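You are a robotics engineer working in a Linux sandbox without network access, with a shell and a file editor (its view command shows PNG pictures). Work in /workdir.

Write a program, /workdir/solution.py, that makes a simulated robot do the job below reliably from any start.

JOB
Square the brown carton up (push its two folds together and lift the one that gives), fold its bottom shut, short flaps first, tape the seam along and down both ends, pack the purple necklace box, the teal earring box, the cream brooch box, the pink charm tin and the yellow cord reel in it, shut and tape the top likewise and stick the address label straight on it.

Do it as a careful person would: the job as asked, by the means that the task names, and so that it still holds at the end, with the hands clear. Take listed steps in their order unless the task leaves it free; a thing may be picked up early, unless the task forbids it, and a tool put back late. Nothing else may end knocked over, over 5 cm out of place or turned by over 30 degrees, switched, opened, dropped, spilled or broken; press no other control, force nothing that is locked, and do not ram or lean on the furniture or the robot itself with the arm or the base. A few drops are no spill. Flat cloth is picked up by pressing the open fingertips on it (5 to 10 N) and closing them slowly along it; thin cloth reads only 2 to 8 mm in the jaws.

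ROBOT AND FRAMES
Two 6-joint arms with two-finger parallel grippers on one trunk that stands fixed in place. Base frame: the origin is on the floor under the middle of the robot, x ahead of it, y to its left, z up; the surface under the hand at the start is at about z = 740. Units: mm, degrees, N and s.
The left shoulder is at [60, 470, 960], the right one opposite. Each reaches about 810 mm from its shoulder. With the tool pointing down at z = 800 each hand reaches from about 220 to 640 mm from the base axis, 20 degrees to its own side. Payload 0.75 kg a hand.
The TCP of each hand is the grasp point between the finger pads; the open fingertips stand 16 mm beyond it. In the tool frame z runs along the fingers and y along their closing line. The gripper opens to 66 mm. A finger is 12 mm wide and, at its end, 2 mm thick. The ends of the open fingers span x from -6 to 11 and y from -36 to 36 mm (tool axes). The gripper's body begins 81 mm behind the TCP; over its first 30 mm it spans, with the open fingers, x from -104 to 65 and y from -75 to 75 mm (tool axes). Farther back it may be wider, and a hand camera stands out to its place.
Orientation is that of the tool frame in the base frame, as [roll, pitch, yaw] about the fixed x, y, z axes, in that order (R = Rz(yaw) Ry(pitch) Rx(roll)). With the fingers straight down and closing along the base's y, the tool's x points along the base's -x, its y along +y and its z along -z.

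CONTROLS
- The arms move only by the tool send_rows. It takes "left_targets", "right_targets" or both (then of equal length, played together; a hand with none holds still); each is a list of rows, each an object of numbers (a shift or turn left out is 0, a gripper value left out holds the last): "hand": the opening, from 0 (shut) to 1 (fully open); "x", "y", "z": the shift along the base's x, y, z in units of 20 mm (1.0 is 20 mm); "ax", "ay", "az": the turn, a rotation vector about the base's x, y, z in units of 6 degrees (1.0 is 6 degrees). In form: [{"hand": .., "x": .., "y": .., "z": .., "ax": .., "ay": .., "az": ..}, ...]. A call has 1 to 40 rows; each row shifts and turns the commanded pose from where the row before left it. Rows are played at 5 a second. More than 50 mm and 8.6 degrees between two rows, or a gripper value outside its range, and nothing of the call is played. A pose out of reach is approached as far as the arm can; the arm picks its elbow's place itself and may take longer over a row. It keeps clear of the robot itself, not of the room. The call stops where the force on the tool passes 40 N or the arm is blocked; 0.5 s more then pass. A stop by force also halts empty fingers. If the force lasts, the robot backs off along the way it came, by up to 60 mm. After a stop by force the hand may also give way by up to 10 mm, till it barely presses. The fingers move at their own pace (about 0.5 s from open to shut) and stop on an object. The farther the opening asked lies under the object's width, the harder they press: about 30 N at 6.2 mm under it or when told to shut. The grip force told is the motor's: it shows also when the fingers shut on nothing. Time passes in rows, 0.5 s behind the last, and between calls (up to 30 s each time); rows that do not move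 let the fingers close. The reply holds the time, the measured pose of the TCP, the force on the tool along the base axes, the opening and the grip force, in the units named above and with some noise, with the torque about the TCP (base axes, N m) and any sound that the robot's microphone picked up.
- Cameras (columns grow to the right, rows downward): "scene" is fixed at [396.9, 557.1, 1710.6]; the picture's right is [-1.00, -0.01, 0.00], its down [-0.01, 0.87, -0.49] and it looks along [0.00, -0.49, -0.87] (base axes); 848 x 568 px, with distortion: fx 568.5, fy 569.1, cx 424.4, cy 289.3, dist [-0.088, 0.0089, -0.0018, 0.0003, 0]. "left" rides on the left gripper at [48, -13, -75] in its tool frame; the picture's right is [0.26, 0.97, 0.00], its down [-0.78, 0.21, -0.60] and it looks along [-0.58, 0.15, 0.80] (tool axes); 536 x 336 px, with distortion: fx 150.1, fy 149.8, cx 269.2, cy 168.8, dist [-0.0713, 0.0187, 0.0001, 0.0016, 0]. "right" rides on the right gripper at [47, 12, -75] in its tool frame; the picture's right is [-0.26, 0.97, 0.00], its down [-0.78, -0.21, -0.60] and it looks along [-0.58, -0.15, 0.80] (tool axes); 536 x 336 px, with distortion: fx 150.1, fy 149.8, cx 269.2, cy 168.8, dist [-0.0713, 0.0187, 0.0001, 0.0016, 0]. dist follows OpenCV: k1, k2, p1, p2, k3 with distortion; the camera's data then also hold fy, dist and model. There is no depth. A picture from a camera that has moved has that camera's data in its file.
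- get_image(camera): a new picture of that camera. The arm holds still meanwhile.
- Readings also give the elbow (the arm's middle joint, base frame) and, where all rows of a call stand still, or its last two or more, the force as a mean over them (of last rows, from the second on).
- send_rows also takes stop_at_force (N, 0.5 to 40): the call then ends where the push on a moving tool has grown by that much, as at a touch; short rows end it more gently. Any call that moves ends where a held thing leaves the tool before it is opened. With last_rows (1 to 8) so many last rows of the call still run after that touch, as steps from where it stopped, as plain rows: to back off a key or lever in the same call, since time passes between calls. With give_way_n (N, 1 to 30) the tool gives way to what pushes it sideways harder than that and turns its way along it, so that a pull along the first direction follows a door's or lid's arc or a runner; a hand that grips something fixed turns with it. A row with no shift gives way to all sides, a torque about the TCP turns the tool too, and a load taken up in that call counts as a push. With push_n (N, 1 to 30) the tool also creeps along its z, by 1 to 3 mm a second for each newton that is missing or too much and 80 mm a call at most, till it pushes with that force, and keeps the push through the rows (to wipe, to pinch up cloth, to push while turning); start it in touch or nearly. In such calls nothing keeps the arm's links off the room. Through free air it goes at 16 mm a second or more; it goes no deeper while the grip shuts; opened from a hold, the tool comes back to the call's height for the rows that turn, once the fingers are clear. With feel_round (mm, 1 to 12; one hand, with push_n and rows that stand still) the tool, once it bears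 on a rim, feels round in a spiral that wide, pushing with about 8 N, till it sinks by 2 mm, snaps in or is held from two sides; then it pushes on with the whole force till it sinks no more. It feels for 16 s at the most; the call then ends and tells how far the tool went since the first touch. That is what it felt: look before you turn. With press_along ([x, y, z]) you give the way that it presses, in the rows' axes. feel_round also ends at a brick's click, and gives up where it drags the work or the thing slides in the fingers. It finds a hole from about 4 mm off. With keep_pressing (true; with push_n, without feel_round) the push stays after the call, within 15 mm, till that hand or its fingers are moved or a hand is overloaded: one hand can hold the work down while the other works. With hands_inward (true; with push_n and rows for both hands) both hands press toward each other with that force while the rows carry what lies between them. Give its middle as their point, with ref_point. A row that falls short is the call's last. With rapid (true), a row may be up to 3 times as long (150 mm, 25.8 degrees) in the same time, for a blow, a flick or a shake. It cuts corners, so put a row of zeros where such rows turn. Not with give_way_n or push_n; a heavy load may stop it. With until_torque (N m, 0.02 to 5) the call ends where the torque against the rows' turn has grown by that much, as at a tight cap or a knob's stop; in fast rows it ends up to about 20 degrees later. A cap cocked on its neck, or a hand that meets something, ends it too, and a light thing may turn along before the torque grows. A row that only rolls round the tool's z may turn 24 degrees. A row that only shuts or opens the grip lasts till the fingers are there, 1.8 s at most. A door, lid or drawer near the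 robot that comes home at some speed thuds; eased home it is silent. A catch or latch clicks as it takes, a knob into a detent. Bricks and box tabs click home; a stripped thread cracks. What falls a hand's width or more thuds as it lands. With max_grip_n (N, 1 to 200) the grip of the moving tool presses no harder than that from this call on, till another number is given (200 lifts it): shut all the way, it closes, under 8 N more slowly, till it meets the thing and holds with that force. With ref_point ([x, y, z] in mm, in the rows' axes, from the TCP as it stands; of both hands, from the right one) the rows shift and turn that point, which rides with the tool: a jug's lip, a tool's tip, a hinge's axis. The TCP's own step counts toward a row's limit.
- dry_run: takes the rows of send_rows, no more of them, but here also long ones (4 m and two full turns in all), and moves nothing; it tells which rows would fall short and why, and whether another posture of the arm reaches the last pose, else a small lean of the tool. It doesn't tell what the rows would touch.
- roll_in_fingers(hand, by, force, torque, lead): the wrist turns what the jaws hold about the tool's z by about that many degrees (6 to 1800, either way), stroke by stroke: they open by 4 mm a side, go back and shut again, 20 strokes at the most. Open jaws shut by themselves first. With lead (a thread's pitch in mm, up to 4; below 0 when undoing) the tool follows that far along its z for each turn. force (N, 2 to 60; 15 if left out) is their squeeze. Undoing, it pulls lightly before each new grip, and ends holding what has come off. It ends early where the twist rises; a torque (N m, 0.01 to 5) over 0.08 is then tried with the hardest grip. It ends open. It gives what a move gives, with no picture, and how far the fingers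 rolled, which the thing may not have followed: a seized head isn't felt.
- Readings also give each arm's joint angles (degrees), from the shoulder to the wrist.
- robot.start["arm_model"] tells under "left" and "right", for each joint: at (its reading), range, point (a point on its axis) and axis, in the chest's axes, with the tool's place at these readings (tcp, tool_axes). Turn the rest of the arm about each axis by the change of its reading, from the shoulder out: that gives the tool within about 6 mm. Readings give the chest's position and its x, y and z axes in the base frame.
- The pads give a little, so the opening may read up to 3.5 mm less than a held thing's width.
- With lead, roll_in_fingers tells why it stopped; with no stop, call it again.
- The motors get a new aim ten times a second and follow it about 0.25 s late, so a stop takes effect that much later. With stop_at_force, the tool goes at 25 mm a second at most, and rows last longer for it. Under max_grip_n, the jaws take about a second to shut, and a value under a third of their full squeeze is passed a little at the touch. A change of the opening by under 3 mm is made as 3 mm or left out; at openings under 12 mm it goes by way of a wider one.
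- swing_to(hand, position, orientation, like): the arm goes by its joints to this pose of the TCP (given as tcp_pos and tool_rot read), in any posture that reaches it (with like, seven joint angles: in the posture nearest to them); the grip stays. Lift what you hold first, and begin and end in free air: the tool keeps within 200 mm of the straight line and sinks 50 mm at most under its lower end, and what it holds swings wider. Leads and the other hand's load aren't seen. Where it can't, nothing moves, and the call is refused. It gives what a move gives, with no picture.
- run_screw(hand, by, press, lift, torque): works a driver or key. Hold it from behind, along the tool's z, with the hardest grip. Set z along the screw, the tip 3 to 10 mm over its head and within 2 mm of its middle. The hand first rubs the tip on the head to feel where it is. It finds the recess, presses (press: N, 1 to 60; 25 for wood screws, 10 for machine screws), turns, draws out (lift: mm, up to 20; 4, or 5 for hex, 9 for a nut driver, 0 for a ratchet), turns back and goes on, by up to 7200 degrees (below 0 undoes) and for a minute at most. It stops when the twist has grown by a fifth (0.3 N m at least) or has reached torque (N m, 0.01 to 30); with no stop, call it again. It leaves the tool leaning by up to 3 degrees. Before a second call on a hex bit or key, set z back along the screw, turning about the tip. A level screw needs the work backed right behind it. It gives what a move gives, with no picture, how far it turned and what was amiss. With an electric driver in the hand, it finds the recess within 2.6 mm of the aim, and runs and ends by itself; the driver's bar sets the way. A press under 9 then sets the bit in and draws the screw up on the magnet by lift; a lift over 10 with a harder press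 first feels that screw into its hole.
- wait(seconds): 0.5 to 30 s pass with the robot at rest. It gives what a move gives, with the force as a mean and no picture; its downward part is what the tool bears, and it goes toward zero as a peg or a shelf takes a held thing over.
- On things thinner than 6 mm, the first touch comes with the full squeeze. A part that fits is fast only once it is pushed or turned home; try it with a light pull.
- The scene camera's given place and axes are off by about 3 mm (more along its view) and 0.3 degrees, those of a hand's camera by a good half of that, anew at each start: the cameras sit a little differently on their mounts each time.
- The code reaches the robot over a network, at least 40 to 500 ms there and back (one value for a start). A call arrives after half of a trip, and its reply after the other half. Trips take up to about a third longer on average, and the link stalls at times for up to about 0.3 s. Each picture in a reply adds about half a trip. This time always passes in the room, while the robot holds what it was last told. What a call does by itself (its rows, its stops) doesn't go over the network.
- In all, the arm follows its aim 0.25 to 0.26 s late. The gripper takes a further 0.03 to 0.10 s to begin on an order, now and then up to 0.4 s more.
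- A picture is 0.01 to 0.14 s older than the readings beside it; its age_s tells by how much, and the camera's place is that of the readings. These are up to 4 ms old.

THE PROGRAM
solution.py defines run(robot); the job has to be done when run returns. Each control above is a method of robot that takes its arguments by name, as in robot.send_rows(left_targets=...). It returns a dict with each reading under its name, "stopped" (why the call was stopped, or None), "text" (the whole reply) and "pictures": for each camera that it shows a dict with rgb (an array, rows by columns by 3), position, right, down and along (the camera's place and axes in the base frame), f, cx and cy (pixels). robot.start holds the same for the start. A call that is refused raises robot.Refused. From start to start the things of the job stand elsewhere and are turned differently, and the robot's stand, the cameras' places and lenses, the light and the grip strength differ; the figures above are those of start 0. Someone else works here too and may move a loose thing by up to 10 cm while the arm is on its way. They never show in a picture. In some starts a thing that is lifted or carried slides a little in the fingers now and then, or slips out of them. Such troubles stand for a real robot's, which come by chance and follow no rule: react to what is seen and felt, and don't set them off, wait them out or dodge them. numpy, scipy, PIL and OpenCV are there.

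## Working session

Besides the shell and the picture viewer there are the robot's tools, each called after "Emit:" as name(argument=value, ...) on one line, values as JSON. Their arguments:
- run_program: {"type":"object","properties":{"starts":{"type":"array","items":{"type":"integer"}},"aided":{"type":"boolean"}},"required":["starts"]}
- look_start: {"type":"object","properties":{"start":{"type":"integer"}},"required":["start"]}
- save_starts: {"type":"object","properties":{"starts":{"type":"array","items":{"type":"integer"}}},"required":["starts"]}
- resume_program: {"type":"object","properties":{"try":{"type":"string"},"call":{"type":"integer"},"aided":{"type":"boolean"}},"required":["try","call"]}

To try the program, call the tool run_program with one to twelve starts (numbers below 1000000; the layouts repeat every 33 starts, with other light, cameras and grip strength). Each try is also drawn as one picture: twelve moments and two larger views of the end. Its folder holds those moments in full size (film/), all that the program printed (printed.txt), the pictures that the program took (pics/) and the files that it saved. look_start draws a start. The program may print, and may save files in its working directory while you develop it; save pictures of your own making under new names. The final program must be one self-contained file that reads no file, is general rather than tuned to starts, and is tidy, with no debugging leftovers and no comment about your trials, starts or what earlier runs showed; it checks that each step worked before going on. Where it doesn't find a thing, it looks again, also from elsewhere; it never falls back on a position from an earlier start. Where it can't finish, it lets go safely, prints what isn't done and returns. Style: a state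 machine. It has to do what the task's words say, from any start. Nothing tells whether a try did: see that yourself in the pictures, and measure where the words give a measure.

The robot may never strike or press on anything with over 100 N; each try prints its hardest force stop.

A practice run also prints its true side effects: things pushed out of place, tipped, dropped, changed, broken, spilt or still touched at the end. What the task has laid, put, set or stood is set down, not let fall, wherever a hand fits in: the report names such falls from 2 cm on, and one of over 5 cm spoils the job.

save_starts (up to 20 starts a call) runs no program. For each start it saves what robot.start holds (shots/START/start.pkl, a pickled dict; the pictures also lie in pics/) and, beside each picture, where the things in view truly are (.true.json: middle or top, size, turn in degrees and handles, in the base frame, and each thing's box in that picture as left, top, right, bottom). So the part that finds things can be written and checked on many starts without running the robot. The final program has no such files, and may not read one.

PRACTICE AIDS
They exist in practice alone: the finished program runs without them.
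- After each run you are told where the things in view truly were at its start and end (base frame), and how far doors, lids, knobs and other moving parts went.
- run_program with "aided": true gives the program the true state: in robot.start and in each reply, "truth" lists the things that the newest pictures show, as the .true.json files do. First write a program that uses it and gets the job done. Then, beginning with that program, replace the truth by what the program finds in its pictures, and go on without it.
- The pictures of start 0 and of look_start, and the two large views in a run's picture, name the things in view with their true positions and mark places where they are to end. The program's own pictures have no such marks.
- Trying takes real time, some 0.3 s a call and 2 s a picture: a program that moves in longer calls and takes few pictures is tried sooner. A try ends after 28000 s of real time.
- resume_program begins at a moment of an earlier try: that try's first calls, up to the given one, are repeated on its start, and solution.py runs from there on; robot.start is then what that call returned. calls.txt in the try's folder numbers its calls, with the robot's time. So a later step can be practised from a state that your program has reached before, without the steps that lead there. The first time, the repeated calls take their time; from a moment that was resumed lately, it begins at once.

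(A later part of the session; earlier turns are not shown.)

```bash
cd /workdir; cat src/job.py
```

```text
from eyes import *

# ---------------------------------------------------------------- the job

PARK = {side: watching(side, (370, 0, 830), 380) for side in SIDE}
GAZES = (((330, 260, 1000), 50, -60, -120), ((255, 235, 1000), 30, 0, 60), ((370, 380, 1040), 38, 0, 0), ((420, 400, 950), 0, 0, 180),
         ((500, 280, 920), 45, -60, -120), ((300, 90, 1040), 32, 0, 0), ((510, 110, 910), 30, -90, 60), ((250, -30, 910), 50, 0, 0),
         ((250, 110, 910), 30, 90, 60), ((300, 60, 1000), 10, 0, 150))
WORK, SEAM = vec(368, -60), -34.0
FOLDING, PACKING = vec(350, -15), vec(360, 20)
SHUT = 84.0                      # short flaps that stand at less would jam the long ones
FLOOR = TABLE + 8
SLOTS = dict(zip(GOODS, ((28, 0, 0), (-29, 32, 0), (-29, -32, 0), (0, 28, 32), (0, -28, 30))))       # along, across, up
SLACK = 20.0                     # how much wider than the folds the fingertips come down
OPENING = ((15, 14, 23, 0), (25, 9, 23, 0), (35, 5, 26, 1), (45, 2, 30, 2), (60, 0, 37, 4), (80, 0, 44, 7),
           (100, 0, 47, 9))                                                                             # corner, squeeze, lean, lift
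LANDING = ((112, None, 48, 48), (124, None, 48, 48), (136, None, 48, 48), (124, 36, 48, 48), (114, 28, 45, 46),
           (106, 20, 41, 44), (100, 12, 37, 42), (96, 6, 35, 42), (92, 2.5, 35, 42))                   # corner, roll, leans
GUN_GRIP = by_handle(-38, 40)
RIM = LENGTH / 2 + CARD + ROLLER_RADIUS          # from the carton's middle to the roller's on an end wall
FAR_SLANT, NEAR_SLANT = 205.0, 124.0
UNKNOWN = [block((180, 800), (-750, 600), (600, 835)), block((-500, 1000), (-900, -620), (600, 1800)),
           block((0, 400), (-330, 250), (-100, 0), pose((665, 0, TABLE), rot(Y, -50)))]     # where things may stand before they are seen
MOST_TRIES = 6
PIN, DABS = ((33, 55), (33, 22), (33, 0)), (47, 28, 9, -9, -28, -47)      # along the label, and above it
TAPE_TRIES = ((0, 0), (0, 4), (14, 2), (-14, 2))         # how far off the seam, and how much harder


class Job:
    """The state machine. Each state does one step and names the next; check looks at the carton and finds what it needs."""

    def __init__(self, hands, eyes):
        self.hands, self.eyes, self.room, self.arm = hands, eyes, hands.room, hands.arm
        self.things = self.room.things
        self.state, self.stage = "survey", None
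        self.tries, self.chosen = collections.Counter(), collections.Counter()
        self.guesses = []                # how else the carton may lie, if the last step went wrong
        self.unseen = 0                  # how often in a row it was looked for in vain
        self.stuck = set()               # the ends whose flaps some tape holds down
        self.taped, self.doubted, self.packed = [], [], []
        self.homes = {}                  # where things were taken from
        self.astray = np.eye(4)          # from where the gun lies to its own place
        self.aside = 0.0                 # how far off the seam the gun is led
        self.packing = PACKING
        self.stowing = self.pinched = self.label_place = None
        self.labelled = False

    def step(self):
        self.stage = self.state, len(self.taped), len(self.packed)
        self.tries[self.stage] += 1
        most = MOST_TRIES * (6 if self.state in ("check", "recover", "make_room") else 1)
        try:
            self.state = "give_up" if self.tries[self.stage] > most else getattr(self, self.state)()
        except (Trouble, np.linalg.LinAlgError) as trouble:
            print(f"{self.state}: {trouble}")
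            self.state = {"give_up": "finish", "finish": None, "survey": "survey"}.get(self.state, "recover")

    def check(self):
        """Looks at the carton and names the step that it needs next."""
        views = self.watch()
        carton = self.carton
        if not views:
            self.unseen += 1
            return "recover" if self.unseen < 3 else "give_up"
        self.guesses, self.unseen = [], 0
        if not carton.stands():
            return "stand_upright" if self.taped else "stand_up" if carton.corner > 55 else "make_room"
        end = upper(carton)
        if self.packed and carton.flaps[TOP, "left"] < 20: self.note("in", [round(self.eyes.coloured(views, n, self.things[n].T), 2) for n in self.packed[-1:]])
        if end in self.taped and end not in self.doubted and self.label_place is None and not self.eyes.tape_on(views, carton):
            self.taped.remove(end)
            self.doubted.append(end)
        if end in self.taped:
            if end == BOTTOM:
                return "flip"
            if sum(gap(self.astray, np.eye(4))) > 42 and self.tries["shift_gun", len(self.taped), len(self.packed)] < 2:
                return "shift_gun"
            if self.label_place is not None:
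                self.label_place = self.eyes.label_on(views, self.label_place)
            return "fetch_label" if self.label_place is None else "finish" if self.labelled else "smooth_label"
        short, long = (sorted(carton.flaps[end, wall] for wall in pair) for pair in (SHORT, LONG))
        off, askew = gap(carton.T, self.station())
        if long[1] >= 25:
            return "fold_long" if long[0] < 25 else "line_up" if off > 15 or askew > 3 else "fetch_gun"
        if (off > 25 or askew > 8) and self.tries["drag", len(self.taped), len(self.packed)] < 3 and (end == BOTTOM or short[0] < 25):
            return "drag"
        if end == TOP and len(self.packed) < len(GOODS):
            return "spread" if long[1] > -45 else "take_goods"
        return "fold_short" if short[0] < SHUT else "fold_long"

    def station(self):
        """The pose at which the standing carton is best worked on, as its flaps stand."""
        carton, end = self.carton, upper(self.carton)
        short, long = ([carton.flaps[end, wall] for wall in pair] for pair in (SHORT, LONG))
        if max(long) >= 25 or end == BOTTOM and min(short) >= SHUT:
            place, seam = WORK, SEAM
        else:
            place, seam = (self.packing, SEAM) if end == TOP else (FOLDING, 90)
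        return pose((*place, carton.T[2, 3]), rot(Z, wrap(seam - heading(carton.T[:3, 0]), 180)) @ carton.T[:3, :3])

    def recover(self):
        """Stops pressing, lets go of the carton, draws both hands back and goes on with what they still hold."""
        hands = self.hands
        for side, arm in self.arm.items():
            if arm.load and arm.jaws < 12:
                arm.load, arm.weight = None, 0.0
            if not arm.load and arm.squeeze > 5 and not (side == "right" and self.pinched is not None):
                hands.grip(**{side: min(arm.jaws + 25, OPEN)}, max_grip_n=200)
        hands.move(push={side: 0 * Z for side in SIDE}, least=3)
        for side, arm in self.arm.items():
            for _ in range(2):
                ways = [shifted(arm.goal, way * 35) for way in (unit(Z - arm.goal[:3, 2] + 1e-6), Z, -arm.goal[:3, 2], Y * SIDE[side])]
                way, room = best(ways, lambda T: self.rate({side: [T]}), 5)
                if room > -100:
                    hands.move(**{side: way}, step=8)
        self.see()
        if self.arm["left"].load:
            return "stow_goods" if self.stowing and self.tries[self.stage] % 3 and gap(self.carton.T, self.station())[0] < 30 else "shift_goods"
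        return "return_gun" if self.arm["right"].load else "check" if self.pinched is None else "lay_label"

    def give_up(self):
        """Puts back what the hands hold."""
        if self.arm["right"].load:
            self.return_gun()
        if self.arm["left"].load:
            self.set_down(self.homes[self.arm["left"].load.name])
        return "finish"

    def finish(self):
        """Says what is not done, and leaves the hands open and clear."""
        undone = ["taping the bottom"] * (BOTTOM not in self.taped) + [f"packing the {name}" for name in GOODS if name not in self.packed]
        undone += ["taping the top"] * (TOP not in self.taped) + ["sticking the label on"] * (not self.labelled)
        print("Not done: " + ", ".join(undone) + "." if undone else "The carton is packed, taped and labelled.")
        self.hands.travel(**PARK, jaws={side: OPEN for side in SIDE if not self.arm[side].load})
        return None

    @property
    def carton(self):
        return self.things["carton"]

    def expect(self, T=None, corner=None, **flaps):
        """Notes what has become of the carton."""
        self.guesses += [self.carton] * (T is not None)
        self.things["carton"] = carton = self.carton.copy(T, corner)
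        carton.flaps.update({(upper(carton), wall): angle for wall, angle in flaps.items()})

    def goals(self, *sides):
        return {side: self.arm[side].goal for side in sides or SIDE}

    def rate(self, ways, but=(), opening=None):
        return self.room.rate(ways, but, opening)

    def choose(self, choices, rate, enough):
        """The first choice that leaves enough room, or else most; one that this step has tried before counts for less."""
        k = best(range(len(choices)), lambda k: min(rate(choices[k]), enough) - 5 * self.chosen[self.stage, k], enough)[0]
        self.note("chose", k, rate(choices[k]))
        self.chosen[self.stage, k] += 1
        return choices[k]

    def see(self):
        """Looks at the carton from where the hands are. Gives the pictures if they show it."""
        views = self.eyes.look("scene", *SIDE)
        carton = self.eyes.carton(views, [self.carton] + self.guesses, upper(self.carton) not in self.stuck)
        if carton:
            self.things["carton"] = carton
        return carton and views

    def watch(self):
        """Both hands stand back and look at the carton, from elsewhere if they don't see it."""
        middle = self.carton.T[:3, 3] * [1, 1, 0] + Z * min(self.carton.T[2, 3] + 30, 860)
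        for target in (middle, vec(400, -20, 840), vec(460, -20, 800)):
            poses = {side: watching(side, target) for side in SIDE}
            if self.rate(together([poses])) > 0:
                self.hands.travel(**poses, jaws={side: 0 for side in SIDE})
                if views := self.see():
                    return views
        print("The carton is not where it was.")
        return not self.taped and self.eyes.find("carton", self.eyes.look("scene", *SIDE)) and self.see()

    def approach(self, poses, opening):
        self.hands.travel(**poses, jaws={side: opening for side in poses})
        self.still_standing()

    def still_standing(self):
        """Makes sure, just before the hands close in, that the carton is where it was seen."""
        carton = self.eyes.carton(self.eyes.look("scene", *SIDE), [self.carton], False) or self.carton
        off, askew = gap(carton.T, self.carton.T)
        if off > 12 or askew > 5:
            self.things["carton"] = carton
            raise Trouble("the carton has been moved")
        return carton

    def sight(self, side, name, hover):
        """Looks at a thing from close by, again if it is not where it was, and with both hands from afar if it is gone."""
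        thing = self.things[name]
        for _ in range(3):
            before = thing.T
            if self.rate({side: [T := hover(thing)]}) > -10:
                self.hands.travel(**{side: T}, jaws={side: OPEN})
                if self.eyes.thing(name, "scene", side):
                    if np.linalg.norm(before[:3, 3] - thing.T[:3, 3]) < 20:
                        return thing
                    continue
            self.hands.travel(**{side: gaze(side, *GAZES[0]), other(side): PARK[other(side)]}, jaws={side: 0})
            self.eyes.thing(name, "scene", *SIDE)
        raise Trouble(f"the {name} is not to be found")

    def still_there(self, side, thing):
        """Makes sure, just before a hand closes in, that a thing lies where it was seen."""
        before = thing.T
        seen = self.eyes.thing(thing.name, "scene", side) or self.tries[self.stage] > 2
        if not seen or np.linalg.norm(before[:3, 3] - thing.T[:3, 3]) > 7:
            raise Trouble(f"the {thing.name} has been moved")
        thing.T = before

    def still_holding(self, side):
        if self.arm[side].jaws < 12:
            raise Trouble(f"the {self.arm[side].load.name} has slipped out")

    def seize(self, width, *sides, **options):
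        """Shuts the jaws, and makes sure that they hold something of a width."""
        self.hands.grip(**{side: 0 for side in sides}, **options)
        if not all(max(width - 6, 1) < self.arm[side].jaws < width + 4 for side in sides):
            raise Trouble("the jaws have missed, and read " + " and ".join(f"{self.arm[side].jaws:.0f} mm" for side in sides))

    def overlook(self, side, thing):
        """A pose from which a hand sees a thing from close by."""
        p = thing.T[:3, 3]
        ways = [(rot(Z, turn) @ level(shoulder(side) - p), lean) for lean in (10, 25, 40) for turn in (0, 90 * SIDE[side], -90 * SIDE[side])]
        poses = [place(Z * 150, p, aim(leaning(way, lean), x=-way * sign)) for way, lean in ways for sign in (1, -1)]
        return best(poses, lambda T: self.rate({side: [T]}, (), OPEN), 15)[0]

    def survey(self):
        """Both hands look at the table from many poses, to learn where they truly are and where the things lie."""
        views, again = [], self.tries[self.stage] - 1
        self.things.clear()
        self.things["unknown"] = Thing("unknown", np.eye(4), UNKNOWN)
        for k in range(len(GAZES)):
            poses = {side: shifted(gaze(side, *GAZES[k - late]), Z * 12 * again) for side, late in zip(SIDE, (0, len(GAZES) // 2))}
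            self.hands.travel(**poses, jaws={side: 0 for side in SIDE})
            views += self.eyes.look(*SIDE, *["scene"] * (k in (2, 7)))
        del self.things["unknown"]
        if missing := self.eyes.survey(views):
            raise Trouble("not found: " + ", ".join(missing))
        return "check"

    # ------------------------------------------------------------ squaring up

    def room_at_folds(self, carton):
        """How much room the hands have to get under the folds of the lying carton."""
        poses = hooks(carton, (23, 23), SLACK, {side: p[2] - 2 for side, p in folds(carton).items()})
        inset = self.room.inset("table", np.array(list(folds(carton).values()))).min()
        return min(inset - 45, self.rate(together([lifted(poses, 60), poses]), ("table", "carton"), OPEN))

    def make_room(self):
        """Slides the flat carton to where both folds can be got at, unless they can be where it lies."""
        carton, room = self.carton, self.room_at_folds(self.carton)
        if room >= 3 or carton.corner > 12 or self.tries[self.stage] > 3 + 2 * self.tries["square", 0, 0]:
            return "square"
        middle, yaw = carton.T[:3, 3], heading(carton.T[:3, 0])
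        places = [shifted(turn_about(middle, Z, turn - yaw) @ carton.T, vec(x, y, middle[2]) - middle)
                  for x in range(380, 520, 20) for y in range(-110, 50, 10) for turn in range(60, 121, 10)]
< truncated lines 263-719 >
...        return min(self.room.space(laid.boxes(), ("carton",)), self.rate(together(poses), ("carton",), 40))

        choices = [((x, y), along) for along in (0, -10, -18) for x in (465, 455, 445) for y in (0, -20, 20, -40)]
        grips, poses, laid = plan(*self.choose(choices, rate, 8))
        self.approach(withdrawn(grips[0], 28), 40)
        hands.free(**withdrawn(grips[0], 9), step=10)
        hands.move(**grips[0], step=4, rest=0)
        hands.move(push=squeezing(grips[0], 7), least=3, rest=0)
        self.guesses += turning[2::2]
        self.expect(laid.T)
        hands.move(**together(grips[1:]), push=squeezing(grips[-1], 13), step=10, turn=4)
        hands.move(**together(poses[:-1]), step=10, turn=4, rest=0)
        hands.move(**poses[-1], step=4)
        hands.move(**withdrawn(poses[-1], 20), push=squeezing(poses[-1], 0), step=4)
        return "check"

    def stand_upright(self):
        places = [PACKING + by for by in ((0, 0), (-8, 8), (0, -15), (0, -30), (0, -45), (0, -60), (0, -75))]
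        self.upend(TOP, LONG, [standing(place, SEAM + 180 * (self.carton.T[2, 0] < 0), TOP) for place in places], [-55, -70, 55])
        self.packing = self.carton.T[:2, 3]
        return "check"

    def spread(self):
        """Bends both long flaps far outward, so that they stay open wide enough for the hand."""
        hands, carton = self.hands, self.carton
        walls = {side: carton.facing(Y * SIDE[side], LONG) for side in SIDE}
        outward = {side: carton.wall(wall)[:3, 1] for side, wall in walls.items()}

        def at(out, up, lean=25):
            return {side: fingertips(apply(carton.flap(TOP, wall, 0), (0, out, up)), aim(leaning(outward[side], lean), x=-seam_frame(carton)[:3, 0]))
                    for side, wall in walls.items()}

        def arc(start, end):
            return [at(55 * sind(a) - 3 * cosd(a), 55 * cosd(a) + 3 * sind(a), np.interp(a, (45, 100), (22, 10))) for a in np.linspace(start, end, 6)]

        self.approach(at(-26, 110), 0)
        hands.free(**at(-26, 60), step=12)
        hands.move(**together([at(0, 54), at(37, 41)]), step=6, push={side: way * 4 for side, way in outward.items()}, rest=0)
        hands.move(**together(arc(45, 118)), step=8, push={side: -Z * 4 for side in SIDE}, rest=35)
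        hands.move(**together(arc(118, 55)), step=12, push={side: 0 * Z for side in SIDE}, rest=0)
        hands.move(**lifted(self.goals(), 70))
        self.expect(**{wall: -66.0 for wall in LONG})
        return "check"

    def pick(self, thing, grip):
        """The left hand takes one of the goods and lifts it."""
        hands, arm = self.hands, self.arm["left"]
        hands.travel(left=shifted(grip, Z * 55), jaws={"left": OPEN})
        self.still_there("left", thing)
        hands.free(left=shifted(grip, Z * 22), step=12)
        hands.move(left=grip, step=6)
        if arm.at[2, 3] > grip[2, 3] + 6:
            raise Trouble(f"a finger has come down on the {thing.name}")
        self.seize(2 * thing.parts[0].half[np.abs(grip[:3, 1] @ thing.T[:3, :2]).argmax()], "left", max_grip_n=14, rest=6)
        self.homes[thing.name] = thing.T
        arm.opening, arm.load, arm.hold = arm.jaws, thing, inv(arm.at) @ thing.T
        hands.move(left=shifted(grip, Z * 55), step=12)
        self.still_holding("left")

    def put(self, way, opening):
        """The left hand takes what it holds down along some poses, lets go and comes back."""
        hands, arm = self.hands, self.arm["left"]
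        hands.move(left=way[0], step=12)
        hands.free(left=way[1], step=12)
        hands.move(left=way[2:], step=7)
        if arm.at[2, 3] > way[-1][2, 3] + 10:
            raise Trouble(f"the {arm.load.name} does not go down")
        arm.load.T, arm.load = arm.at @ arm.hold, None
        hands.grip(left=opening, max_grip_n=200)
        hands.move(left=way[::-1], step=12)

    def set_down(self, T):
        arm = self.arm["left"]
        self.hands.travel(left=shifted(T @ inv(arm.hold), Z * 56), step=35)
        self.still_holding("left")
        self.eyes.held("left")
        self.put([shifted(T @ inv(arm.hold), Z * up) for up in (56, 23, 1)], OPEN)

    def way_in(self, name, tilt, sign):
        """The poses that take one of the goods to its place in the carton, clear of where the short flaps will swing."""
        seam, (along, across, up) = seam_frame(self.carton), SLOTS[name]
        tip = FLOOR + up + 2 * SHAPES[name][0].half[2] - 8 - seam[2, 3]
        R = aim(-Z, x=Y * sign) @ rot(Y, tilt)
        return [seam @ fingertips((along * share, across, max(tip, z)), R) for share, z in ((0.4, 55), (0.4, 15), (0.4, -15), (1, -40), (1, -99))]

    def take_goods(self):
        """Picks up the next of the goods, with a grip that leaves room to set it down in the carton."""
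        name = GOODS[len(self.packed)]
        thing = self.sight("left", name, lambda thing: self.overlook("left", thing))
        half = thing.parts[0].half

        def grip(yaw, tilt):
            return thing.T @ fingertips(Z * (half[2] - 10), rot(Z, yaw) @ aim(-Z, x=X) @ rot(Y, tilt))

        yaws = range(0, 360, 30) if thing.parts[0].drum else (0, 180)
        taking = {(yaw, tilt): self.room_to_take(thing, grip(yaw, tilt)) for yaw in yaws for tilt in (0, 10, -10)}
        if max(taking.values()) < 3:
            if np.all(np.abs(apply(inv(self.carton.T), thing.T[:3, 3])) < (LENGTH / 2, WIDTH / 2, HEIGHT / 2)):
                self.packed.append(name)
                return "check"
            return self.bring_near(thing)
        putting = {(tilt, sign): self.rate({"left": self.way_in(name, tilt, sign)}, GOODS + ("bottom flap", "table"), 2 * half[1] + 8) + 3
                   for tilt in (0, 10, -10) for sign in (1, -1)}
        yaw, tilt, sign = self.choose([(yaw, tilt, sign) for tilt, sign in putting for yaw in yaws],
                                      lambda choice: min(taking[choice[:2]], putting[choice[1:]]), 8)
        self.stowing = tilt, sign, inv(grip(yaw, tilt)) @ thing.T
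        self.pick(thing, grip(yaw, tilt))
        return "stow_goods"

    def stow_goods(self):
        """Sets what the left hand holds down in the carton."""
        arm, (tilt, sign, meant) = self.arm["left"], self.stowing
        name = arm.load.name
        self.hands.travel(left=self.way_in(name, tilt, sign)[0], step=35)
        self.still_standing()
        self.eyes.held("left")
        self.still_holding("left")
        if gap(meant, arm.hold)[0] > 15 or meant[:3, 2] @ arm.hold[:3, 2] < cosd(15):
            return "shift_goods"
        slip = (meant - arm.hold)[:3, 3] * [1, 0, 1]
        self.put([T @ pose(slip) for T in self.way_in(name, tilt, sign)], 2 * SHAPES[name][0].half[1] + 8)
        self.packed.append(name)
        return "check"

    def room_to_take(self, thing, grip):
        return self.rate({"left": [shifted(grip, Z * 55), grip]}, (thing.name, "board", "table"), OPEN)

    def bring_near(self, thing):
        """Takes one of the goods that lies too far off with the hand leaning back, and sets it down within reach."""
        box, middle = thing.parts[0], thing.T[:3, 3]
        back = level(shoulder("left") - middle)
        turns = range(0, 360, 30) if box.drum else range(0, 360, 90 if 2 * box.half[0] < 58 else 180)
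        grips = []
        for lean, turn, along in itertools.product((15, 20, 25, 30, 35), turns, (0, 25, -25) if box.half[0] > 50 else (0,)):
            R = aim(leaning(back, lean), x=rot(Z, turn) @ thing.T[:3, 0])
            if abs(R[2, 1]) < sind(23):
                grips.append(fingertips(apply(thing.T, (along, 0, box.half[2] - 11 - 10 * abs(R[2, 1]))), R))
        grip, room = best(sorted(grips, key=lambda T: abs(T[2, 1])), lambda T: self.room_to_take(thing, T), 4)
        if room < -4:
            raise Trouble(f"the {thing.name} lies out of reach")

        def spot(x, y):
            T = pose((x, y, 0), thing.T[:3, :3])
            ground = self.room.ground(box.moved(T))
            return ground and shifted(T, Z * (ground + box.half[2]))

        def rate(T):
            moved = T @ inv(thing.T)
            return min(self.room.space([box.moved(T)], (thing.name, "board")) - 15, self.room_to_take(thing, moved @ grip),
                       self.room.inset("table", box.moved(T).frame()).min() - 10,
                       max(self.room_to_take(thing, T @ fingertips(Z * (box.half[2] - 10), aim(-Z, x=X * sign))) for sign in (1, -1)))

        spots = [T for x in range(320, 560, 30) for y in range(200, 480, 30) if (T := spot(x, y)) is not None]
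        goal = best(sorted(spots, key=lambda T: gap(T, thing.T)[0]), rate, 15)[0]
        self.note("bring near", thing.name, grip[2, :3], room, goal[:3, 3], rate(goal))
        self.stowing = None
        self.pick(thing, grip)
        self.homes[thing.name] = goal
        return "shift_goods"

    def shift_goods(self):
        """Sets what the left hand holds down on the table, to take it anew."""
        self.set_down(self.homes[self.arm["left"].load.name])
        return "check"

    # ------------------------------------------------------------ labelling

    def fetch_label(self):
        """Pinches the end of the label that stands out from the feeder, and peels it off."""
        hands = self.hands
        label = self.sight("right", "label", lambda label: self.overlook("right", label))

        def way(choice):
            under = label.T @ scooping(*choice, 0, 7)
            grip = label.T @ scooping(*choice, choice[0], SCOOP / 2)
            return ([backed(under, 45), under] + [label.T @ scooping(*choice, bend) for bend in np.linspace(0, choice[0], 4)]
                    + [grip, shifted(grip, label.T[:3, :3] @ vec(-8, 0, 20)), shifted(grip, Z * 90)])

        choices = [(pitch, slant, sign) for slants in ((-25, -35, -15, -45, 0, -55), (25, 45)) for pitch in (45, 50, 55, 62, 70)
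                   for slant in slants for sign in (-1, 1)]
        choice = self.choose(choices, lambda choice: self.rate({"right": way(choice)}, ("label", "feeder"), SCOOP), 6)
        near, *scoop, grip, peeled, up = way(choice)
        hands.travel(right=near, jaws={"right": SCOOP})
        self.still_there("right", label)
        hands.free(right=backed(scoop[0], 25), step=10)
        hands.move(right=scoop[0], step=6)
        hands.move(right=scoop[1:], step=3)
        hands.move(right=grip, jaws={"right": 0}, step=2.5, rest=0, in_step=True)
        hands.grip(right=0)
        hands.move(right=[peeled, up], step=6)
        if self.eyes.coloured(self.eyes.look("right"), "label", label.T) > 0.35:
            raise Trouble("the label is still on the feeder")
        self.pinched, self.labelled = inv(pinch(*choice[1:])), False
        return "lay_label"

    def dabbing(self, side, place, points, boxes=()):
        """A stance in which a hand reaches some points over the label past some boxes, and the room that it has."""
        stances = [(toward, lean, sign) for toward in (0, 45, -45, 180, 135, -135) for lean in (22, 30, 15) for sign in (1, -1)]
        boxes = self.room.boxes(("carton", "label")) + list(boxes)
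        return best(stances, lambda stance: self.room.rate({side: [place @ dab(*point, *stance) for point in points]}, (), 36, boxes), 6)

    def label_turned(self, droop):
        """Measures how the label sits between the fingers, and tells by how much it has turned there."""
        arm, before = self.arm["right"], self.pinched
        if (T := self.eyes.hanging(self.eyes.look("scene", "left"), arm.at @ before, droop)) is not None:
            self.pinched = inv(arm.at) @ T
        return gap(before, self.pinched)[1]

    def lay_label(self):
        """Lets the label's hanging end touch the carton, straight along the seam, and lowers the rest."""
        hands, arm, seam = self.hands, self.arm["right"], seam_frame(self.carton)

        def way(place):
            return [place @ T @ inv(self.pinched) for T in (shifted(laying(70), Z * 40), *map(laying, (70, 55, 40, 24)))]

        def rate(place):
            room = self.rate({"right": way(place)}, ("label",), 0)
            return room if room < -100 else min(room, self.dabbing("left", place, PIN, body(arm, arm.solve(way(place)[-1])))[1])

        places = [seam @ pose(Y * 26 * side, rot(Z, turn)) for side, turn in ((1, 180), (-1, 180), (0, 90), (1, 0), (-1, 0))]
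        place = best(places, rate, 4)[0]
        self.note((inv(seam) @ place)[:2, 3], rate(place))
        arm.load, arm.hold = Thing("label", place, [Box(np.eye(4), (120, 100, 50))]), self.pinched
        hands.travel(right=way(place)[0], step=25, but=("label",))
        self.still_standing()
        arm.load = None
        patient = self.tries[self.stage] < 4
        if self.label_turned(12) > 8 and patient:
            return "lay_label"
        poses = way(place)
        for T in poses[1:]:
            hands.free(right=T, step=6)
        if self.label_turned(-14) > 5 and patient:
            hands.move(right=poses[::-1], step=8)
            return "lay_label"
        self.label_place = place
        return "pin_label"

    def pin_label(self):
        """The left hand pins the label's far end down while the right lets go."""
        hands, arm, place = self.hands, self.arm["right"], self.label_place
        stance = self.dabbing("left", place, PIN, body(arm))[0]
        above, near, on = (place @ dab(*point, *stance) for point in PIN)
        hands.travel(left=above, jaws={"left": 36}, but=("label",))
        hands.free(left=near, step=10)
        hands.move(left=on, step=4, rest=0)
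        self.pinched = None
        hands.move(push={"left": -Z * 14}, least=4)
        hands.move(right=shifted(arm.goal, Z * 3), jaws={"right": 16}, rest=4)
        hands.move(right=[shifted(arm.goal, place[:3, :3] @ by) for by in ((-20, 0, 3), (-45, 0, 10), (-55, 0, 40))], step=4)
        hands.move(left=shifted(self.arm["left"].goal, Z * 50), push={"left": 0 * Z}, step=10)
        return "check"

    def smooth_label(self):
        """A hand dabs the label down from end to end; wiping would drag the carton."""
        hands, points = self.hands, [(along, up) for along in (DABS[0], DABS[-1]) for up in (0, 45)]
        stances = {side: self.dabbing(side, self.label_place, points, body(self.arm[other(side)])) for side in SIDE}
        side = self.choose(("left", "right"), lambda side: stances[side][1], 6)

        def on(along, up):
            return self.label_place @ dab(along, up, *stances[side][0])

        self.approach({side: on(DABS[0], 45)}, 36)
        for along in DABS:
            hands.move(**{side: [on(along, 12), on(along, 0)]}, step=10, rest=0)
            hands.move(push={side: -Z * 12}, least=3)
            hands.move(**{side: on(along, 12)}, push={side: 0 * Z}, step=6, rest=0)
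        hands.move(**{side: on(DABS[-1], 45)}, step=10)
        self.labelled = True
        return "check"


def run(robot):
    hands = Mover(robot)
    job = Job(hands, Eyes(hands))
    while job.state:
        job.step()
```

```bash
cd /workdir; sed -n 262,500p src/job.py
```

```text
                  for x in range(380, 520, 20) for y in range(-110, 50, 10) for turn in range(60, 121, 10)]
        places.sort(key=lambda T: np.dot(gap(carton.T, T), (1, 3)))

        def rate(T):
            moved = carton.copy(T)
            space = self.room.space(moved.boxes(), ("carton",))
            return space - 100 if space < 8 else self.room_at_folds(moved)

        goal, most = best(places, rate, 9)
        self.note("room", room, most, goal[:2, 3], heading(goal[:3, 0]))
        if most < room + 3:
            return "square"
        self.slide(goal, middle * [1, 1, 0] + Z * (TABLE + 10), level(carton.T[:3, 0]) * 110, 40)
        return "check"

    def slide(self, goal, middle, apart, above):
        """Both hands press on the carton, to either side of its middle, and slide it over the table."""
        hands = self.hands
        moves = [blend(self.carton.T, goal, s) @ inv(self.carton.T) for s in np.linspace(0, 1, 6)]

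        def ways(choice):
            out = {}
            for side, (lean, roll) in zip(SIDE, choice):
                way = apart * SIDE[side]
                T = fingertips(middle + way, aim(leaning(way, lean), x=-way) @ rot(Z, roll))
                out[side] = [shifted(T, Z * above)] + [M @ T for M in moves]
            return out

        stances = [(lean, roll) for lean in (7, 15, 23) for roll in (0, 90, -90)]
        left, right = ([stance for stance in stances if self.rate({side: ways((stance, stance))[side]}, ("carton", "table"), 20) > 6] or stances[-3:]
                       for side in SIDE)
        poses = ways(best([(a, b) for a in left for b in right], lambda choice: self.rate(ways(choice), ("carton", "table"), 20), 8)[0])
        self.note("slide", self.rate(poses, ("carton", "table"), 20))
        self.approach(ends(poses, 0), 20)
        self.expect(goal)
        hands.move(**ends(poses, 1), step=8, rest=0)
        hands.move(push={side: -Z * 14 for side in SIDE}, least=3)
        hands.move(**{side: way[2:] for side, way in poses.items()}, step=8, turn=3)
        last = ends(poses, -1)
        hands.move(**{side: shifted(T, np.clip((T - self.arm[side].at)[:3, 3], -12, 12) * [1, 1, 0]) for side, T in last.items()}, step=4)
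        hands.move(**lifted(last, 12), push={side: 0 * Z for side in SIDE}, step=4, rest=0)
        hands.move(**lifted(last, above), step=12)

    def square(self):
        """Pushes the two folds together, lifts them as they give, bends the tube past square and lays it down."""
        hands, flat = self.hands, self.carton
        along, thuds = level(flat.T[:3, 0]), hands.heard["thud"]
        inward = {side: -along * SIDE[side] for side in SIDE}

        def edges():
            return {side: apply(self.arm[side].at, EDGE) for side in SIDE}

        def squeeze(force):
            return {side: inward[side] * force for side in SIDE}

        def hooked(tube):
            apart, wanted = (np.linalg.norm(both["left"] - both["right"]) for both in (edges(), folds(tube)))
            if apart < wanted - 18 or hands.heard["thud"] > thuds:
                raise Trouble("a hand has slipped off its fold")

        ajar = flat.corner > 8
        rise = {"left": 0.0, "right": WIDTH * sind(flat.corner) * ajar}
        start = hooks(flat, (23, 23), SLACK, {side: TABLE + rise[side] for side in SIDE})
        self.approach(lifted(start, 50), OPEN)
        hands.free(**lifted(start, 18), step=12)
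        hands.touch(-Z, 20, **lifted({"left": start["left"]} if ajar else start, 8))
        table = {side: edges()["left" if ajar else side][2] for side in SIDE}
        if max(table.values()) > TABLE + 9:
            raise Trouble("a hand has come down on something")
        height = table["right"] + max(2.5, rise["right"] - 3)
        hands.move(right=hooks(flat, (23, 23), SLACK, {side: height for side in SIDE})["right"], step=4)
        for _ in range(4):
            off = 0.6 * (height - edges()["right"][2])
            hands.move(right=shifted(self.arm["right"].goal, inward["right"] * SLACK / 5 + Z * off), step=3, rest=2)
            self.note(edges(), [round(np.linalg.norm(arm.force)) for arm in self.arm.values()])
        hands.move(push=squeeze(5 if ajar else 12), least=4)
        self.note(edges(), [round(np.linalg.norm(arm.force)) for arm in self.arm.values()])
        toward = -level(flat.T[:3, 2])
        for force in () if ajar else (16, 20, 24):
            hands.move(left=shifted(self.arm["left"].goal, toward * 3), right=shifted(self.arm["right"].goal, toward * 3 + Z * 5),
                       push=squeeze(force), least=4)
        self.note("pinched", table, edges(), [round(np.linalg.norm(arm.force)) for arm in self.arm.values()])
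        hooked(flat)
        self.guesses += [lying(apply(flat.T, (-LENGTH / 2 + WIDTH * cosd(flat.corner) / 2, 0, 0)), along, corner, 0) for corner in (2, 20, 40)]
        floor = np.mean(list(table.values())) - 1.5
        middle = sum(edges().values()) / 2

        def raised(corner, lift=0.0):
            tube = lying(Z * (floor + lift), along, corner, even_roll(corner))
            return tube.copy(shifted(tube.T, (middle - tube.T[:3, 3]) * [1, 1, 0]))

        for corner, force, lean, lift in [step for step in OPENING if step[0] > flat.corner]:
            hands.move(**hooks(raised(corner, lift), (lean, lean), -5), push=squeeze(force), step=6, turn=3, rest=0)
            hooked(raised(corner))

        def landing(crease):
            tubes = [lying(vec(*crease, floor + 6 * (corner > 110)), Y, corner, roll or even_roll(corner)) for corner, roll, *_ in LANDING]
            return tubes, [hooks(tube, step[2:], -5) for tube, step in zip(tubes, LANDING)]

        def rate(crease):
            tubes, poses = landing(crease)
            away = {side: shifted(T, Y * SIDE[side] * 20) for side, T in poses[-1].items()}
            return min(self.room.space(tubes[-1].boxes(), ("carton",)) - 10, self.rate(together(poses[2::3] + [away]), ("table", "carton"), OPEN))

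        crease, _ = best([(x, y) for y in range(-140, -250, -15) for x in (470, 490, 450)], rate, 10)
        tubes, poses = landing(crease)
        here, there = raised(100, 9), lying(vec(*crease, floor + 9), Y, 100, even_roll(100))
        carry = [hooks(here.copy(blend(here.T, there.T, s)), (47, 47), -5) for s in np.linspace(0, 1, 6)]
        self.guesses += [lying(vec(*crease, TABLE + CARD), Y, corner, 0) for corner in (20, 45, 65, 120)]
        self.things["carton"] = lying(vec(*crease, TABLE + CARD), Y, 85, 0)
        hands.move(**together(carry), step=6, turn=3, rest=0)
        hooked(there)
        hands.move(**together(poses[:3]), step=6, turn=3, rest=15)
        hooked(tubes[2])
        hands.move(**together(poses[3:]), step=6, turn=3)
        hands.move(left=shifted(self.arm["left"].goal, Y * 20), step=4)
        hands.move(left=shifted(self.arm["left"].goal, Z * 80), right=shifted(self.arm["right"].goal, -Y * 45), step=6)
        return "check"

    def upend(self, end, among, goals, staggers):
        """Takes the lying carton by two flaps at the end that faces the robot, and stands it with that end up."""
        hands, carton = self.hands, self.carton
        walls = {side: carton.facing(Y * SIDE[side], among) for side in SIDE}
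        up = max((sign * axis for axis in np.eye(3)[:2] for sign in (1, -1)), key=lambda axis: carton.T[2, :3] @ axis)

        def grips(carton, pitch, stagger, depth=18):
            way = carton.T[:3, :3] @ up
            flaps = {side: carton.flap(end, wall, 0) for side, wall in walls.items()}
            return {side: pose(apply(F, Z * (FLAP - depth)) + way * stagger * SIDE[side], aim(-F[:3, 2] * cosd(pitch) - way * sind(pitch), x=-way))
                    for side, F in flaps.items()}

        def plan(goal, pitch, stagger):
            path = tumble(carton.copy(corner=90), goal)
            grip, R = grips(carton, pitch, stagger), aim(-Z, x=-goal[:3, :3] @ up)
            leave = [{side: pose(T[:3, 3], R) for side, T in grips(path[-1], 0, stagger, depth).items()} for depth in (10, -30)]
            return [{side: backed(T, 45) for side, T in grip.items()}, grip], [grips(step, pitch, stagger) for step in path], leave

        def rate(choice):
            space = self.room.space(carton.copy(choice[0]).boxes(), ("carton",))
            return space - 100 if space < 10 else self.rate(together(sum(plan(*choice), [])), ("carton",), 40)

        choice = self.choose([(goal, pitch, stagger) for goal in goals for stagger in staggers for pitch in (30, 26, 34, 22)], rate, 12)
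        (near, grip), way, leave = plan(*choice)
        self.approach(near, 40)
        hands.free(**grip, step=10)
        self.seize(CARD, *SIDE)
        self.expect(choice[0], 90)
        hands.move(**together(way[:-1]), step=12, turn=4, rest=0)
        hands.move(**way[-1], step=4)
        hands.grip(left=30, right=30)
        hands.move(**together(leave), step=10, turn=5)

    def stand_up(self):
        self.upend(BOTTOM, SHORT, [standing(FOLDING, 90, BOTTOM)], [0])
        return "check"

    # ------------------------------------------------------------ folding

    def fold(self, choices, singly, jointly, force, but):
        """Bends two facing flaps in: one by one, with the other hand bracing the carton, and then both on together."""
        hands, carton = self.hands, self.carton
        end = upper(carton)

        def at(choice, angle, out=0.0, up=0.0):
            poses = {}
            for side, (wall, leans, aside, x) in choice.items():
                outward = carton.wall(wall)[:3, 1]
                R = aim(rot(outward, aside) @ leaning(outward, np.interp(angle, *leans)), x=x)
                radius = np.interp(angle, (0, 25, 45, 90, 165), (44, 46, 52, 48, 40))
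                T = on_flap(carton, wall, angle, radius, R) if angle >= 0 else shifted(on_flap(carton, wall, angle, FLAP, R), -Z * (FLAP - radius))
                poses[side] = shifted(T, outward * out + Z * up)
            return poses

        def bend(sides, start, stop, force, **options):
            poses = together([at(choice, angle) for angle in np.linspace(start, stop, 2 + round(abs(stop - start)) // 12)])
            hands.move(**{side: poses[side] for side in sides}, **options,
                       push={side: -carton.flap(end, choice[side][0], stop)[:3, 1] * force for side in sides})

        def rate(choice):
            poses = [at(choice, first, 28, 55), at(choice, first, 20)] + [at(choice, angle) for angle in np.linspace(first, jointly or singly, 6)]
            return min(self.rate(together(poses), but, 0), self.rate(together([at(choice, 0, 12, -50)]), but, 0))

        first = min(0, *(carton.flaps[end, wall] for wall, *_ in choices[0].values()))
        choice = self.choose(choices, rate, 5 if jointly else 8)
        self.approach(at(choice, first, 28, 55), 0)
        hands.free(**at(choice, first, 20), step=12)
        if first < -10:
            bend(SIDE, first, -10, 1, step=8, rest=0)
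        for side in SIDE:
            brace = other(side)
            hands.move(**{side: at(choice, 0, 12)[side], brace: at(choice, 0, 12, -50)[brace]}, step=12, rest=0)
            hands.move(**{side: at(choice, 0)[side], brace: at(choice, 0, 1, -50)[brace]}, step=6, rest=0)
            bend([side], 0, 35, force / 2, step=6, rest=0)
            bend([side], 35, singly, force, step=8, rest=5 if jointly else 15 if first > -10 else 35)
            bend([side], singly, 20, 0, step=14, rest=0)
            hands.move(**{side: at(choice, 0, 12)[side], brace: at(choice, 0, 12, -50)[brace]}, step=12, rest=0)
        if jointly:
            hands.move(**at(choice, 0, 12), step=12, rest=0)
            bend(SIDE, 20, 90, force / 2, step=8, rest=0)
            bend(SIDE, 90, jointly, force, step=8, rest=30)
            bend(SIDE, jointly, 50, 0, step=12, rest=0)
        hands.move(**at(choice, 0, 20, 50))

    def fold_short(self):
        """Bends both short flaps far in, so that they come to rest shut."""
        carton = self.carton
        walls = {side: carton.facing(vec(-0.5, 1, 0) * SIDE[side], SHORT) for side in SIDE}
        crease = np.cross(Z, carton.wall(walls["left"])[:3, 1])
        crease *= np.sign(crease @ -X)
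        leans = (90, 140, 175), (15, 0, -6)
        self.fold([{"left": (walls["left"], leans, left, crease * a), "right": (walls["right"], leans, right, crease * b)}
                   for right in (4, -4, 15, -15, 25, -25) for left in (4, -4) for a in (1, -1) for b in (1, -1)],
                  88, 165, 3, SHORT + GOODS)
        self.expect(**{wall: 90.0 for wall in SHORT})
        return "check"

    def drag(self):
        """Takes the open carton by a flap that stands upright, and drags it to where it is worked on next."""
        hands, carton = self.hands, self.carton
        end, goal = upper(carton), self.station()

        def way(choice):
            _, wall, lean = choice
            F = carton.flap(end, wall)
            crease = np.cross(Z, level(F[:3, 1]))
            grip = pose(apply(F, Z * (FLAP - 15)), aim(leaning(crease, lean), x=-crease))
            poses = [blend(shifted(carton.T, Z), shifted(goal, Z), s) @ inv(carton.T) @ grip for s in np.linspace(0, 1, 10)]
            return [shifted(grip, Z * 50), grip] + poses + [shifted(poses[-1], Z * 45)]

        walls = sorted((wall for wall in WALLS if abs(carton.flaps[end, wall]) < 25), key=lambda wall: carton.wall(wall)[0, 3])
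        if not walls:
            raise Trouble("the carton has no flap to be taken by")
        choice = self.choose([(side, wall, lean) for wall in walls for side in ("right", "left") for lean in (0, -10, -20, 10, 20)],
                             lambda choice: self.rate({choice[0]: way(choice)}, ("carton",) + GOODS, 40), 10)
        side, poses = choice[0], way(choice)
        self.approach({side: poses[0]}, 40)
        hands.free(**{side: poses[1]}, step=10)
        self.seize(CARD, side)
        self.guesses += [carton.copy(blend(carton.T, goal, s)) for s in (0.33, 0.67)]
```

```bash
cd /workdir; sed -n 500,722p src/job.py
```

```text
        self.guesses += [carton.copy(blend(carton.T, goal, s)) for s in (0.33, 0.67)]
        self.expect(goal)
        hands.move(**{side: poses[2:-1]}, step=10, turn=4)
        hands.grip(**{side: 40})
        hands.move(**{side: poses[-1]})
        return "check"

    def fold_long(self):
        """Folds both long flaps down on the short ones; they spring half open again."""
        carton = self.carton
        walls = {side: carton.facing(Y * SIDE[side], LONG) for side in SIDE}
        toward = -seam_frame(carton)[:3, 0]
        leans = (0, 90), (20, 35)
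        self.fold([{"left": (walls["left"], leans, left, toward), "right": (walls["right"], leans, right, toward)}
                   for left in (0, -10, -18, 10) for right in (0, 12, -12)],
                  96, None, 4.5 if upper(carton) == BOTTOM else 6, ("carton",) + GOODS)
        self.expect(**{wall: 45.0 for wall in LONG})
        return "check"

    def line_up(self):
        """Slides the shut carton to where the gun can reach both its ends."""
        seam = seam_frame(self.carton)
        self.slide(self.station(), seam[:3, 3], seam[:3, 1] * 52, 60)
        return "check"

    # ------------------------------------------------------------ taping

    def gun_place(self, home):
        """The place nearest to the gun's own where it is clear of the carton, and the hand can lean back over it."""
        places = [shifted(home, (x, y, 0)) @ pose(R=rot(Z, -turn * heading(home[:3, 0]))) for x in range(-60, 130, 10) for y in range(-120, 70, 10)
                  for turn in (0, 1)]
        places.sort(key=lambda T: sum(gap(T, home)))

        def rate(T):
            space = self.room.space(self.things["gun"].boxes(T), ("gun",))
            return space - 100 if space < 20 else min(self.room_at_gun(T @ GUN_GRIP), 7) - sum(gap(T, home)) / 20

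        return best(places, rate, 5.4)[0]

    def room_at_gun(self, grip):
        return min(self.rate({"right": [shifted(grip, Z * up)]}, ("gun", "table"), OPEN) + up for up in (0, 160))

    def sight_gun(self):
        def hover(gun):
            poses = [shifted(gun.T @ by_handle(-38, 40, turn), Z * 130) for turn in (0, -20, 20, -45, 45, -90, 90)]
            return best(poses, lambda T: self.rate({"right": [T]}), 0)[0]

        return self.sight("right", "gun", hover)

    def take_gun(self, gun, grip):
        """The right hand shuts round the gun's handle, just above the plate that the gun lies on."""
        hands, arm = self.hands, self.arm["right"]
        hands.travel(right=shifted(grip, Z * 70), jaws={"right": OPEN})
        self.still_there("right", gun)
        self.homes.setdefault("gun", gun.T @ self.astray)
        hands.free(right=shifted(grip, Z * 12), step=12, within=4)
        hands.touch(-Z, 21, right=shifted(grip, Z * 6))
        hands.move(right=shifted(arm.at, Z * max(1.5, grip[2, 3] + 4 - arm.at[2, 3])), step=4)
        self.seize(20, "right")
        self.note("gun", arm.jaws, arm.at[2, 3] - grip[2, 3])

    def leave_gun(self, T):
        """Lets go of the gun, and sees how far it lies from its own place."""
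        hands, arm, gun = self.hands, self.arm["right"], self.things["gun"]
        gun.T, arm.load, arm.weight = T, None, 0.0
        hands.grip(right=OPEN)
        hands.move(right=shifted(arm.goal, Z * 130))
        if self.eyes.thing("gun", "scene", "right"):
            self.astray = inv(gun.T) @ self.homes.pop("gun")
        self.note("astray", *gap(self.astray, np.eye(4)))

    def fetch_gun(self):
        """The right hand takes the tape gun by its handle, close to the roll."""
        hands, arm, gun = self.hands, self.arm["right"], self.sight_gun()
        grip = self.choose([gun.T @ by_handle(-38, 40, turn, aside) for turn in (0, 6, -6) for aside in (0, 5, -5, 10, -10)], self.room_at_gun, 7)
        if self.room_at_gun(grip) < 1 and self.tries[self.stage] < 4:
            return "shift_gun"
        self.take_gun(gun, grip)
        arm.load, arm.hold = gun, inv(arm.at) @ grip @ inv(GUN_GRIP)
        hands.move(right=shifted(arm.goal, Z * 40), step=8, rest=0)
        arm.weight = 4.0
        hands.move(right=shifted(arm.goal, Z * 120), step=12)
        if not self.eyes.held("right"):
            raise Trouble("the gun does not sit right in the hand")
        return "hold_flaps"

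    def shift_gun(self):
        """Drags the gun, with the hand upright, to where it can be picked up or, after the taping, back to its own place."""
        gun = self.sight_gun()
        home = self.homes.get("gun", gun.T @ self.astray)
        goal = home if TOP in self.taped else self.gun_place(home)
        grip = self.choose([by_handle(-54, lean, turn) for turn in (0, 180) for lean in (10, 0, 20, -10)],
                           lambda grip: min(self.room_at_gun(T @ grip) for T in (gun.T, goal)), 7)
        self.take_gun(gun, gun.T @ grip)
        self.hands.move(right=shifted(goal @ inv(gun.T) @ self.arm["right"].goal, Z * 3), step=6, turn=3)
        self.leave_gun(goal)
        return "check"

    def press(self, T, above):
        """The left hand comes down on the carton and stays there, pressing."""
        self.hands.travel(left=shifted(T, Z * above), jaws={"left": OPEN})
        self.hands.move(left=T, step=8, rest=0)
        self.hands.move(push={"left": -Z * 20}, least=3)

    def let_up(self):
        self.hands.move(left=shifted(self.arm["left"].goal, Z * 25), push={"left": 0 * Z}, step=10)

    def hold_flaps(self):
        """The left hand presses both long flaps shut."""
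        poses = [seam_frame(self.carton) @ fingertips((-60, 0, 0), aim(leaning(-X, lean), x=X)) for lean in (25, 30, 35)]
        self.press(best(poses, lambda T: self.rate({"left": [shifted(T, Z * 85), T]}, ("carton",), OPEN), 4)[0], 85)
        self.expect(**{wall: 90.0 for wall in LONG})
        self.things["carton"] = self.still_standing()
        self.aside = 0.0
        return "tape_far_end"

    def roll(self, *way, along=0.0, down=0.0, step=4, **options):
        """Takes the gun's roller through places by the seam, pressing so; tells how often tape was heard to come off."""
        hands, seam = self.hands, seam_frame(self.carton) @ pose(Y * self.aside)
        before = hands.heard["rip"]
        hands.move(right=[gun_pose(seam, *place) @ inv(self.arm["right"].hold) for place in way] or None,
                   push={"right": seam[:3, 0] * along - Z * down}, step=step, turn=3, **options)
        self.still_holding("right")
        if along or down: self.note("roll", way[-1:], along, down, "rips", hands.heard["rip"] - before, "F", np.linalg.norm(self.arm["right"].force))
        return hands.heard["rip"] - before

    def tape_far_end(self):
        """Sticks the tape's end on the far wall and brings it up over the edge."""
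        self.hands.travel(right=gun_pose(seam_frame(self.carton), RIM + 30, 40, 190) @ inv(self.arm["right"].hold), step=25)
        self.eyes.held("right")
        for self.aside, more in TAPE_TRIES:
            force = 17 + more
            self.roll((RIM + 25, 0, FAR_SLANT), (RIM + 25, -38, FAR_SLANT), step=12, rest=0)
            heard = self.roll((RIM, -38, FAR_SLANT), along=-force, least=6)
            if heard + self.roll((RIM, -10, FAR_SLANT), along=-force, step=3):
                break
        else:
            raise Trouble("the tape does not stick to the far wall")
        self.roll((RIM, 2, FAR_SLANT), along=-force)
        self.roll((RIM - 10, 10, FAR_SLANT), least=4)
        self.eyes.held("right")
        self.roll((RIM + 2, 10, 192), (RIM - 6, 19, 188), (LENGTH / 2, 20, 183), (LENGTH / 2 - 6, 16, 175), rest=0)
        return "tape_seam"

    def lay(self, start, end):
        """Rolls along a stretch of the seam, again if need be, till the tape is heard to stick all the way."""
        slant = lambda along: np.interp(along, (-100, 100), (150, 172))
        wanted, heard, middle = round((start - end) / 20) - 1, 0, self.aside
        for aside in (0, 12, -12):
            self.aside = middle + aside
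            self.roll((start, 16, slant(start)), step=12, rest=0)
            heard += self.roll((start, ROLLER_RADIUS, slant(start)), down=10, least=2)
            heard += self.roll((end, ROLLER_RADIUS, slant(end)), down=10, step=3.4)
            if heard >= wanted:
                return
            self.roll((end, 20, slant(end)))
        raise Trouble("the tape does not stick along the seam")

    def tape_seam(self):
        """Tapes the far half of the seam, moves the holding hand aside and tapes the near half."""
        self.lay(LENGTH / 2 - 6, 22)
        self.stuck.add(upper(self.carton))
        self.let_up()
        self.press(seam_frame(self.carton) @ fingertips((0, 56, 0), aim(leaning(Y, 37), x=-Y)), 25)
        self.eyes.held("right")
        self.lay(22, 10 - LENGTH / 2)
        return "tape_near_end"

    def tape_near_end(self):
        """Rolls the tape down the near wall and draws the gun away till the tape parts."""
        self.roll((10 - LENGTH / 2, 15, 138), least=2)
        self.eyes.held("right")
        self.roll((6 - RIM, 16, 132), (-RIM - 4, 8, NEAR_SLANT), rest=0)
        middle = self.aside
        for aside, more in TAPE_TRIES:
            self.aside, force = middle + aside, 13 + more
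            self.roll((-RIM - 5, -6, NEAR_SLANT), rest=0)
            heard = self.roll((-RIM, -6, NEAR_SLANT), along=force, least=5)
            if heard + self.roll((-RIM, -46, NEAR_SLANT), along=force, step=3):
                break
            self.roll((-RIM - 8, -46, NEAR_SLANT))
        else:
            raise Trouble("the tape does not stick to the near wall")
        self.roll((-RIM - 25, -25, 132), step=6, rest=0)
        self.roll((-RIM - 30, 20, 142), (-RIM - 10, 60, 155), step=12)
        self.let_up()
        self.taped.append(upper(self.carton))
        return "return_gun"

    def return_gun(self):
        """Lays the gun down at its own place, or as near to it as there is room."""
        hands, arm = self.hands, self.arm["right"]
        goal = self.gun_place(self.homes["gun"])
        down = goal @ GUN_GRIP
        hands.travel(left=PARK["left"], right=shifted(down, Z * 80), step=25)
        self.eyes.held("right")
        hands.free(right=shifted(down, Z * 30), step=12, within=4)
        arm.weight = 2.0
        hands.touch(-Z, 24, right=shifted(down, Z * 9))
        hands.move(right=shifted(arm.at, Z * 1.5), step=4)
        self.leave_gun(goal)
        return "check"

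    # ------------------------------------------------------------ packing

    def flip(self):
        """Clasps the carton between both hands, turns it straight and lays it on its far end, with its open top toward the robot."""
        hands, carton = self.hands, self.carton
        askew = heading(seam_frame(carton)[:3, 0])
        turning = [carton.copy(turn_about(carton.T[:3, 3], Z, -askew * s) @ carton.T) for s in np.linspace(0, 1, 5)]

        def plan(place, along):
            grips = [clasp(step, tilt, along) for step, tilt in zip(turning, (30, 24, 16, 8, 4))]
            path = tumble(turning[-1], pose((*place, 0), rot(Y, 90) @ turning[-1].T[:3, :3]))
            return grips, carried(grips[-1], turning[-1], path), path[-1]

        def rate(choice):
            grips, poses, laid = plan(*choice)
            poses = [withdrawn(grips[0], 28)] + grips[::2] + poses + [withdrawn(poses[-1], 20)]
            return min(self.room.space(laid.boxes(), ("carton",)), self.rate(together(poses), ("carton",), 40))

        choices = [((x, y), along) for along in (0, -10, -18) for x in (465, 455, 445) for y in (0, -20, 20, -40)]
        grips, poses, laid = plan(*self.choose(choices, rate, 8))
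```

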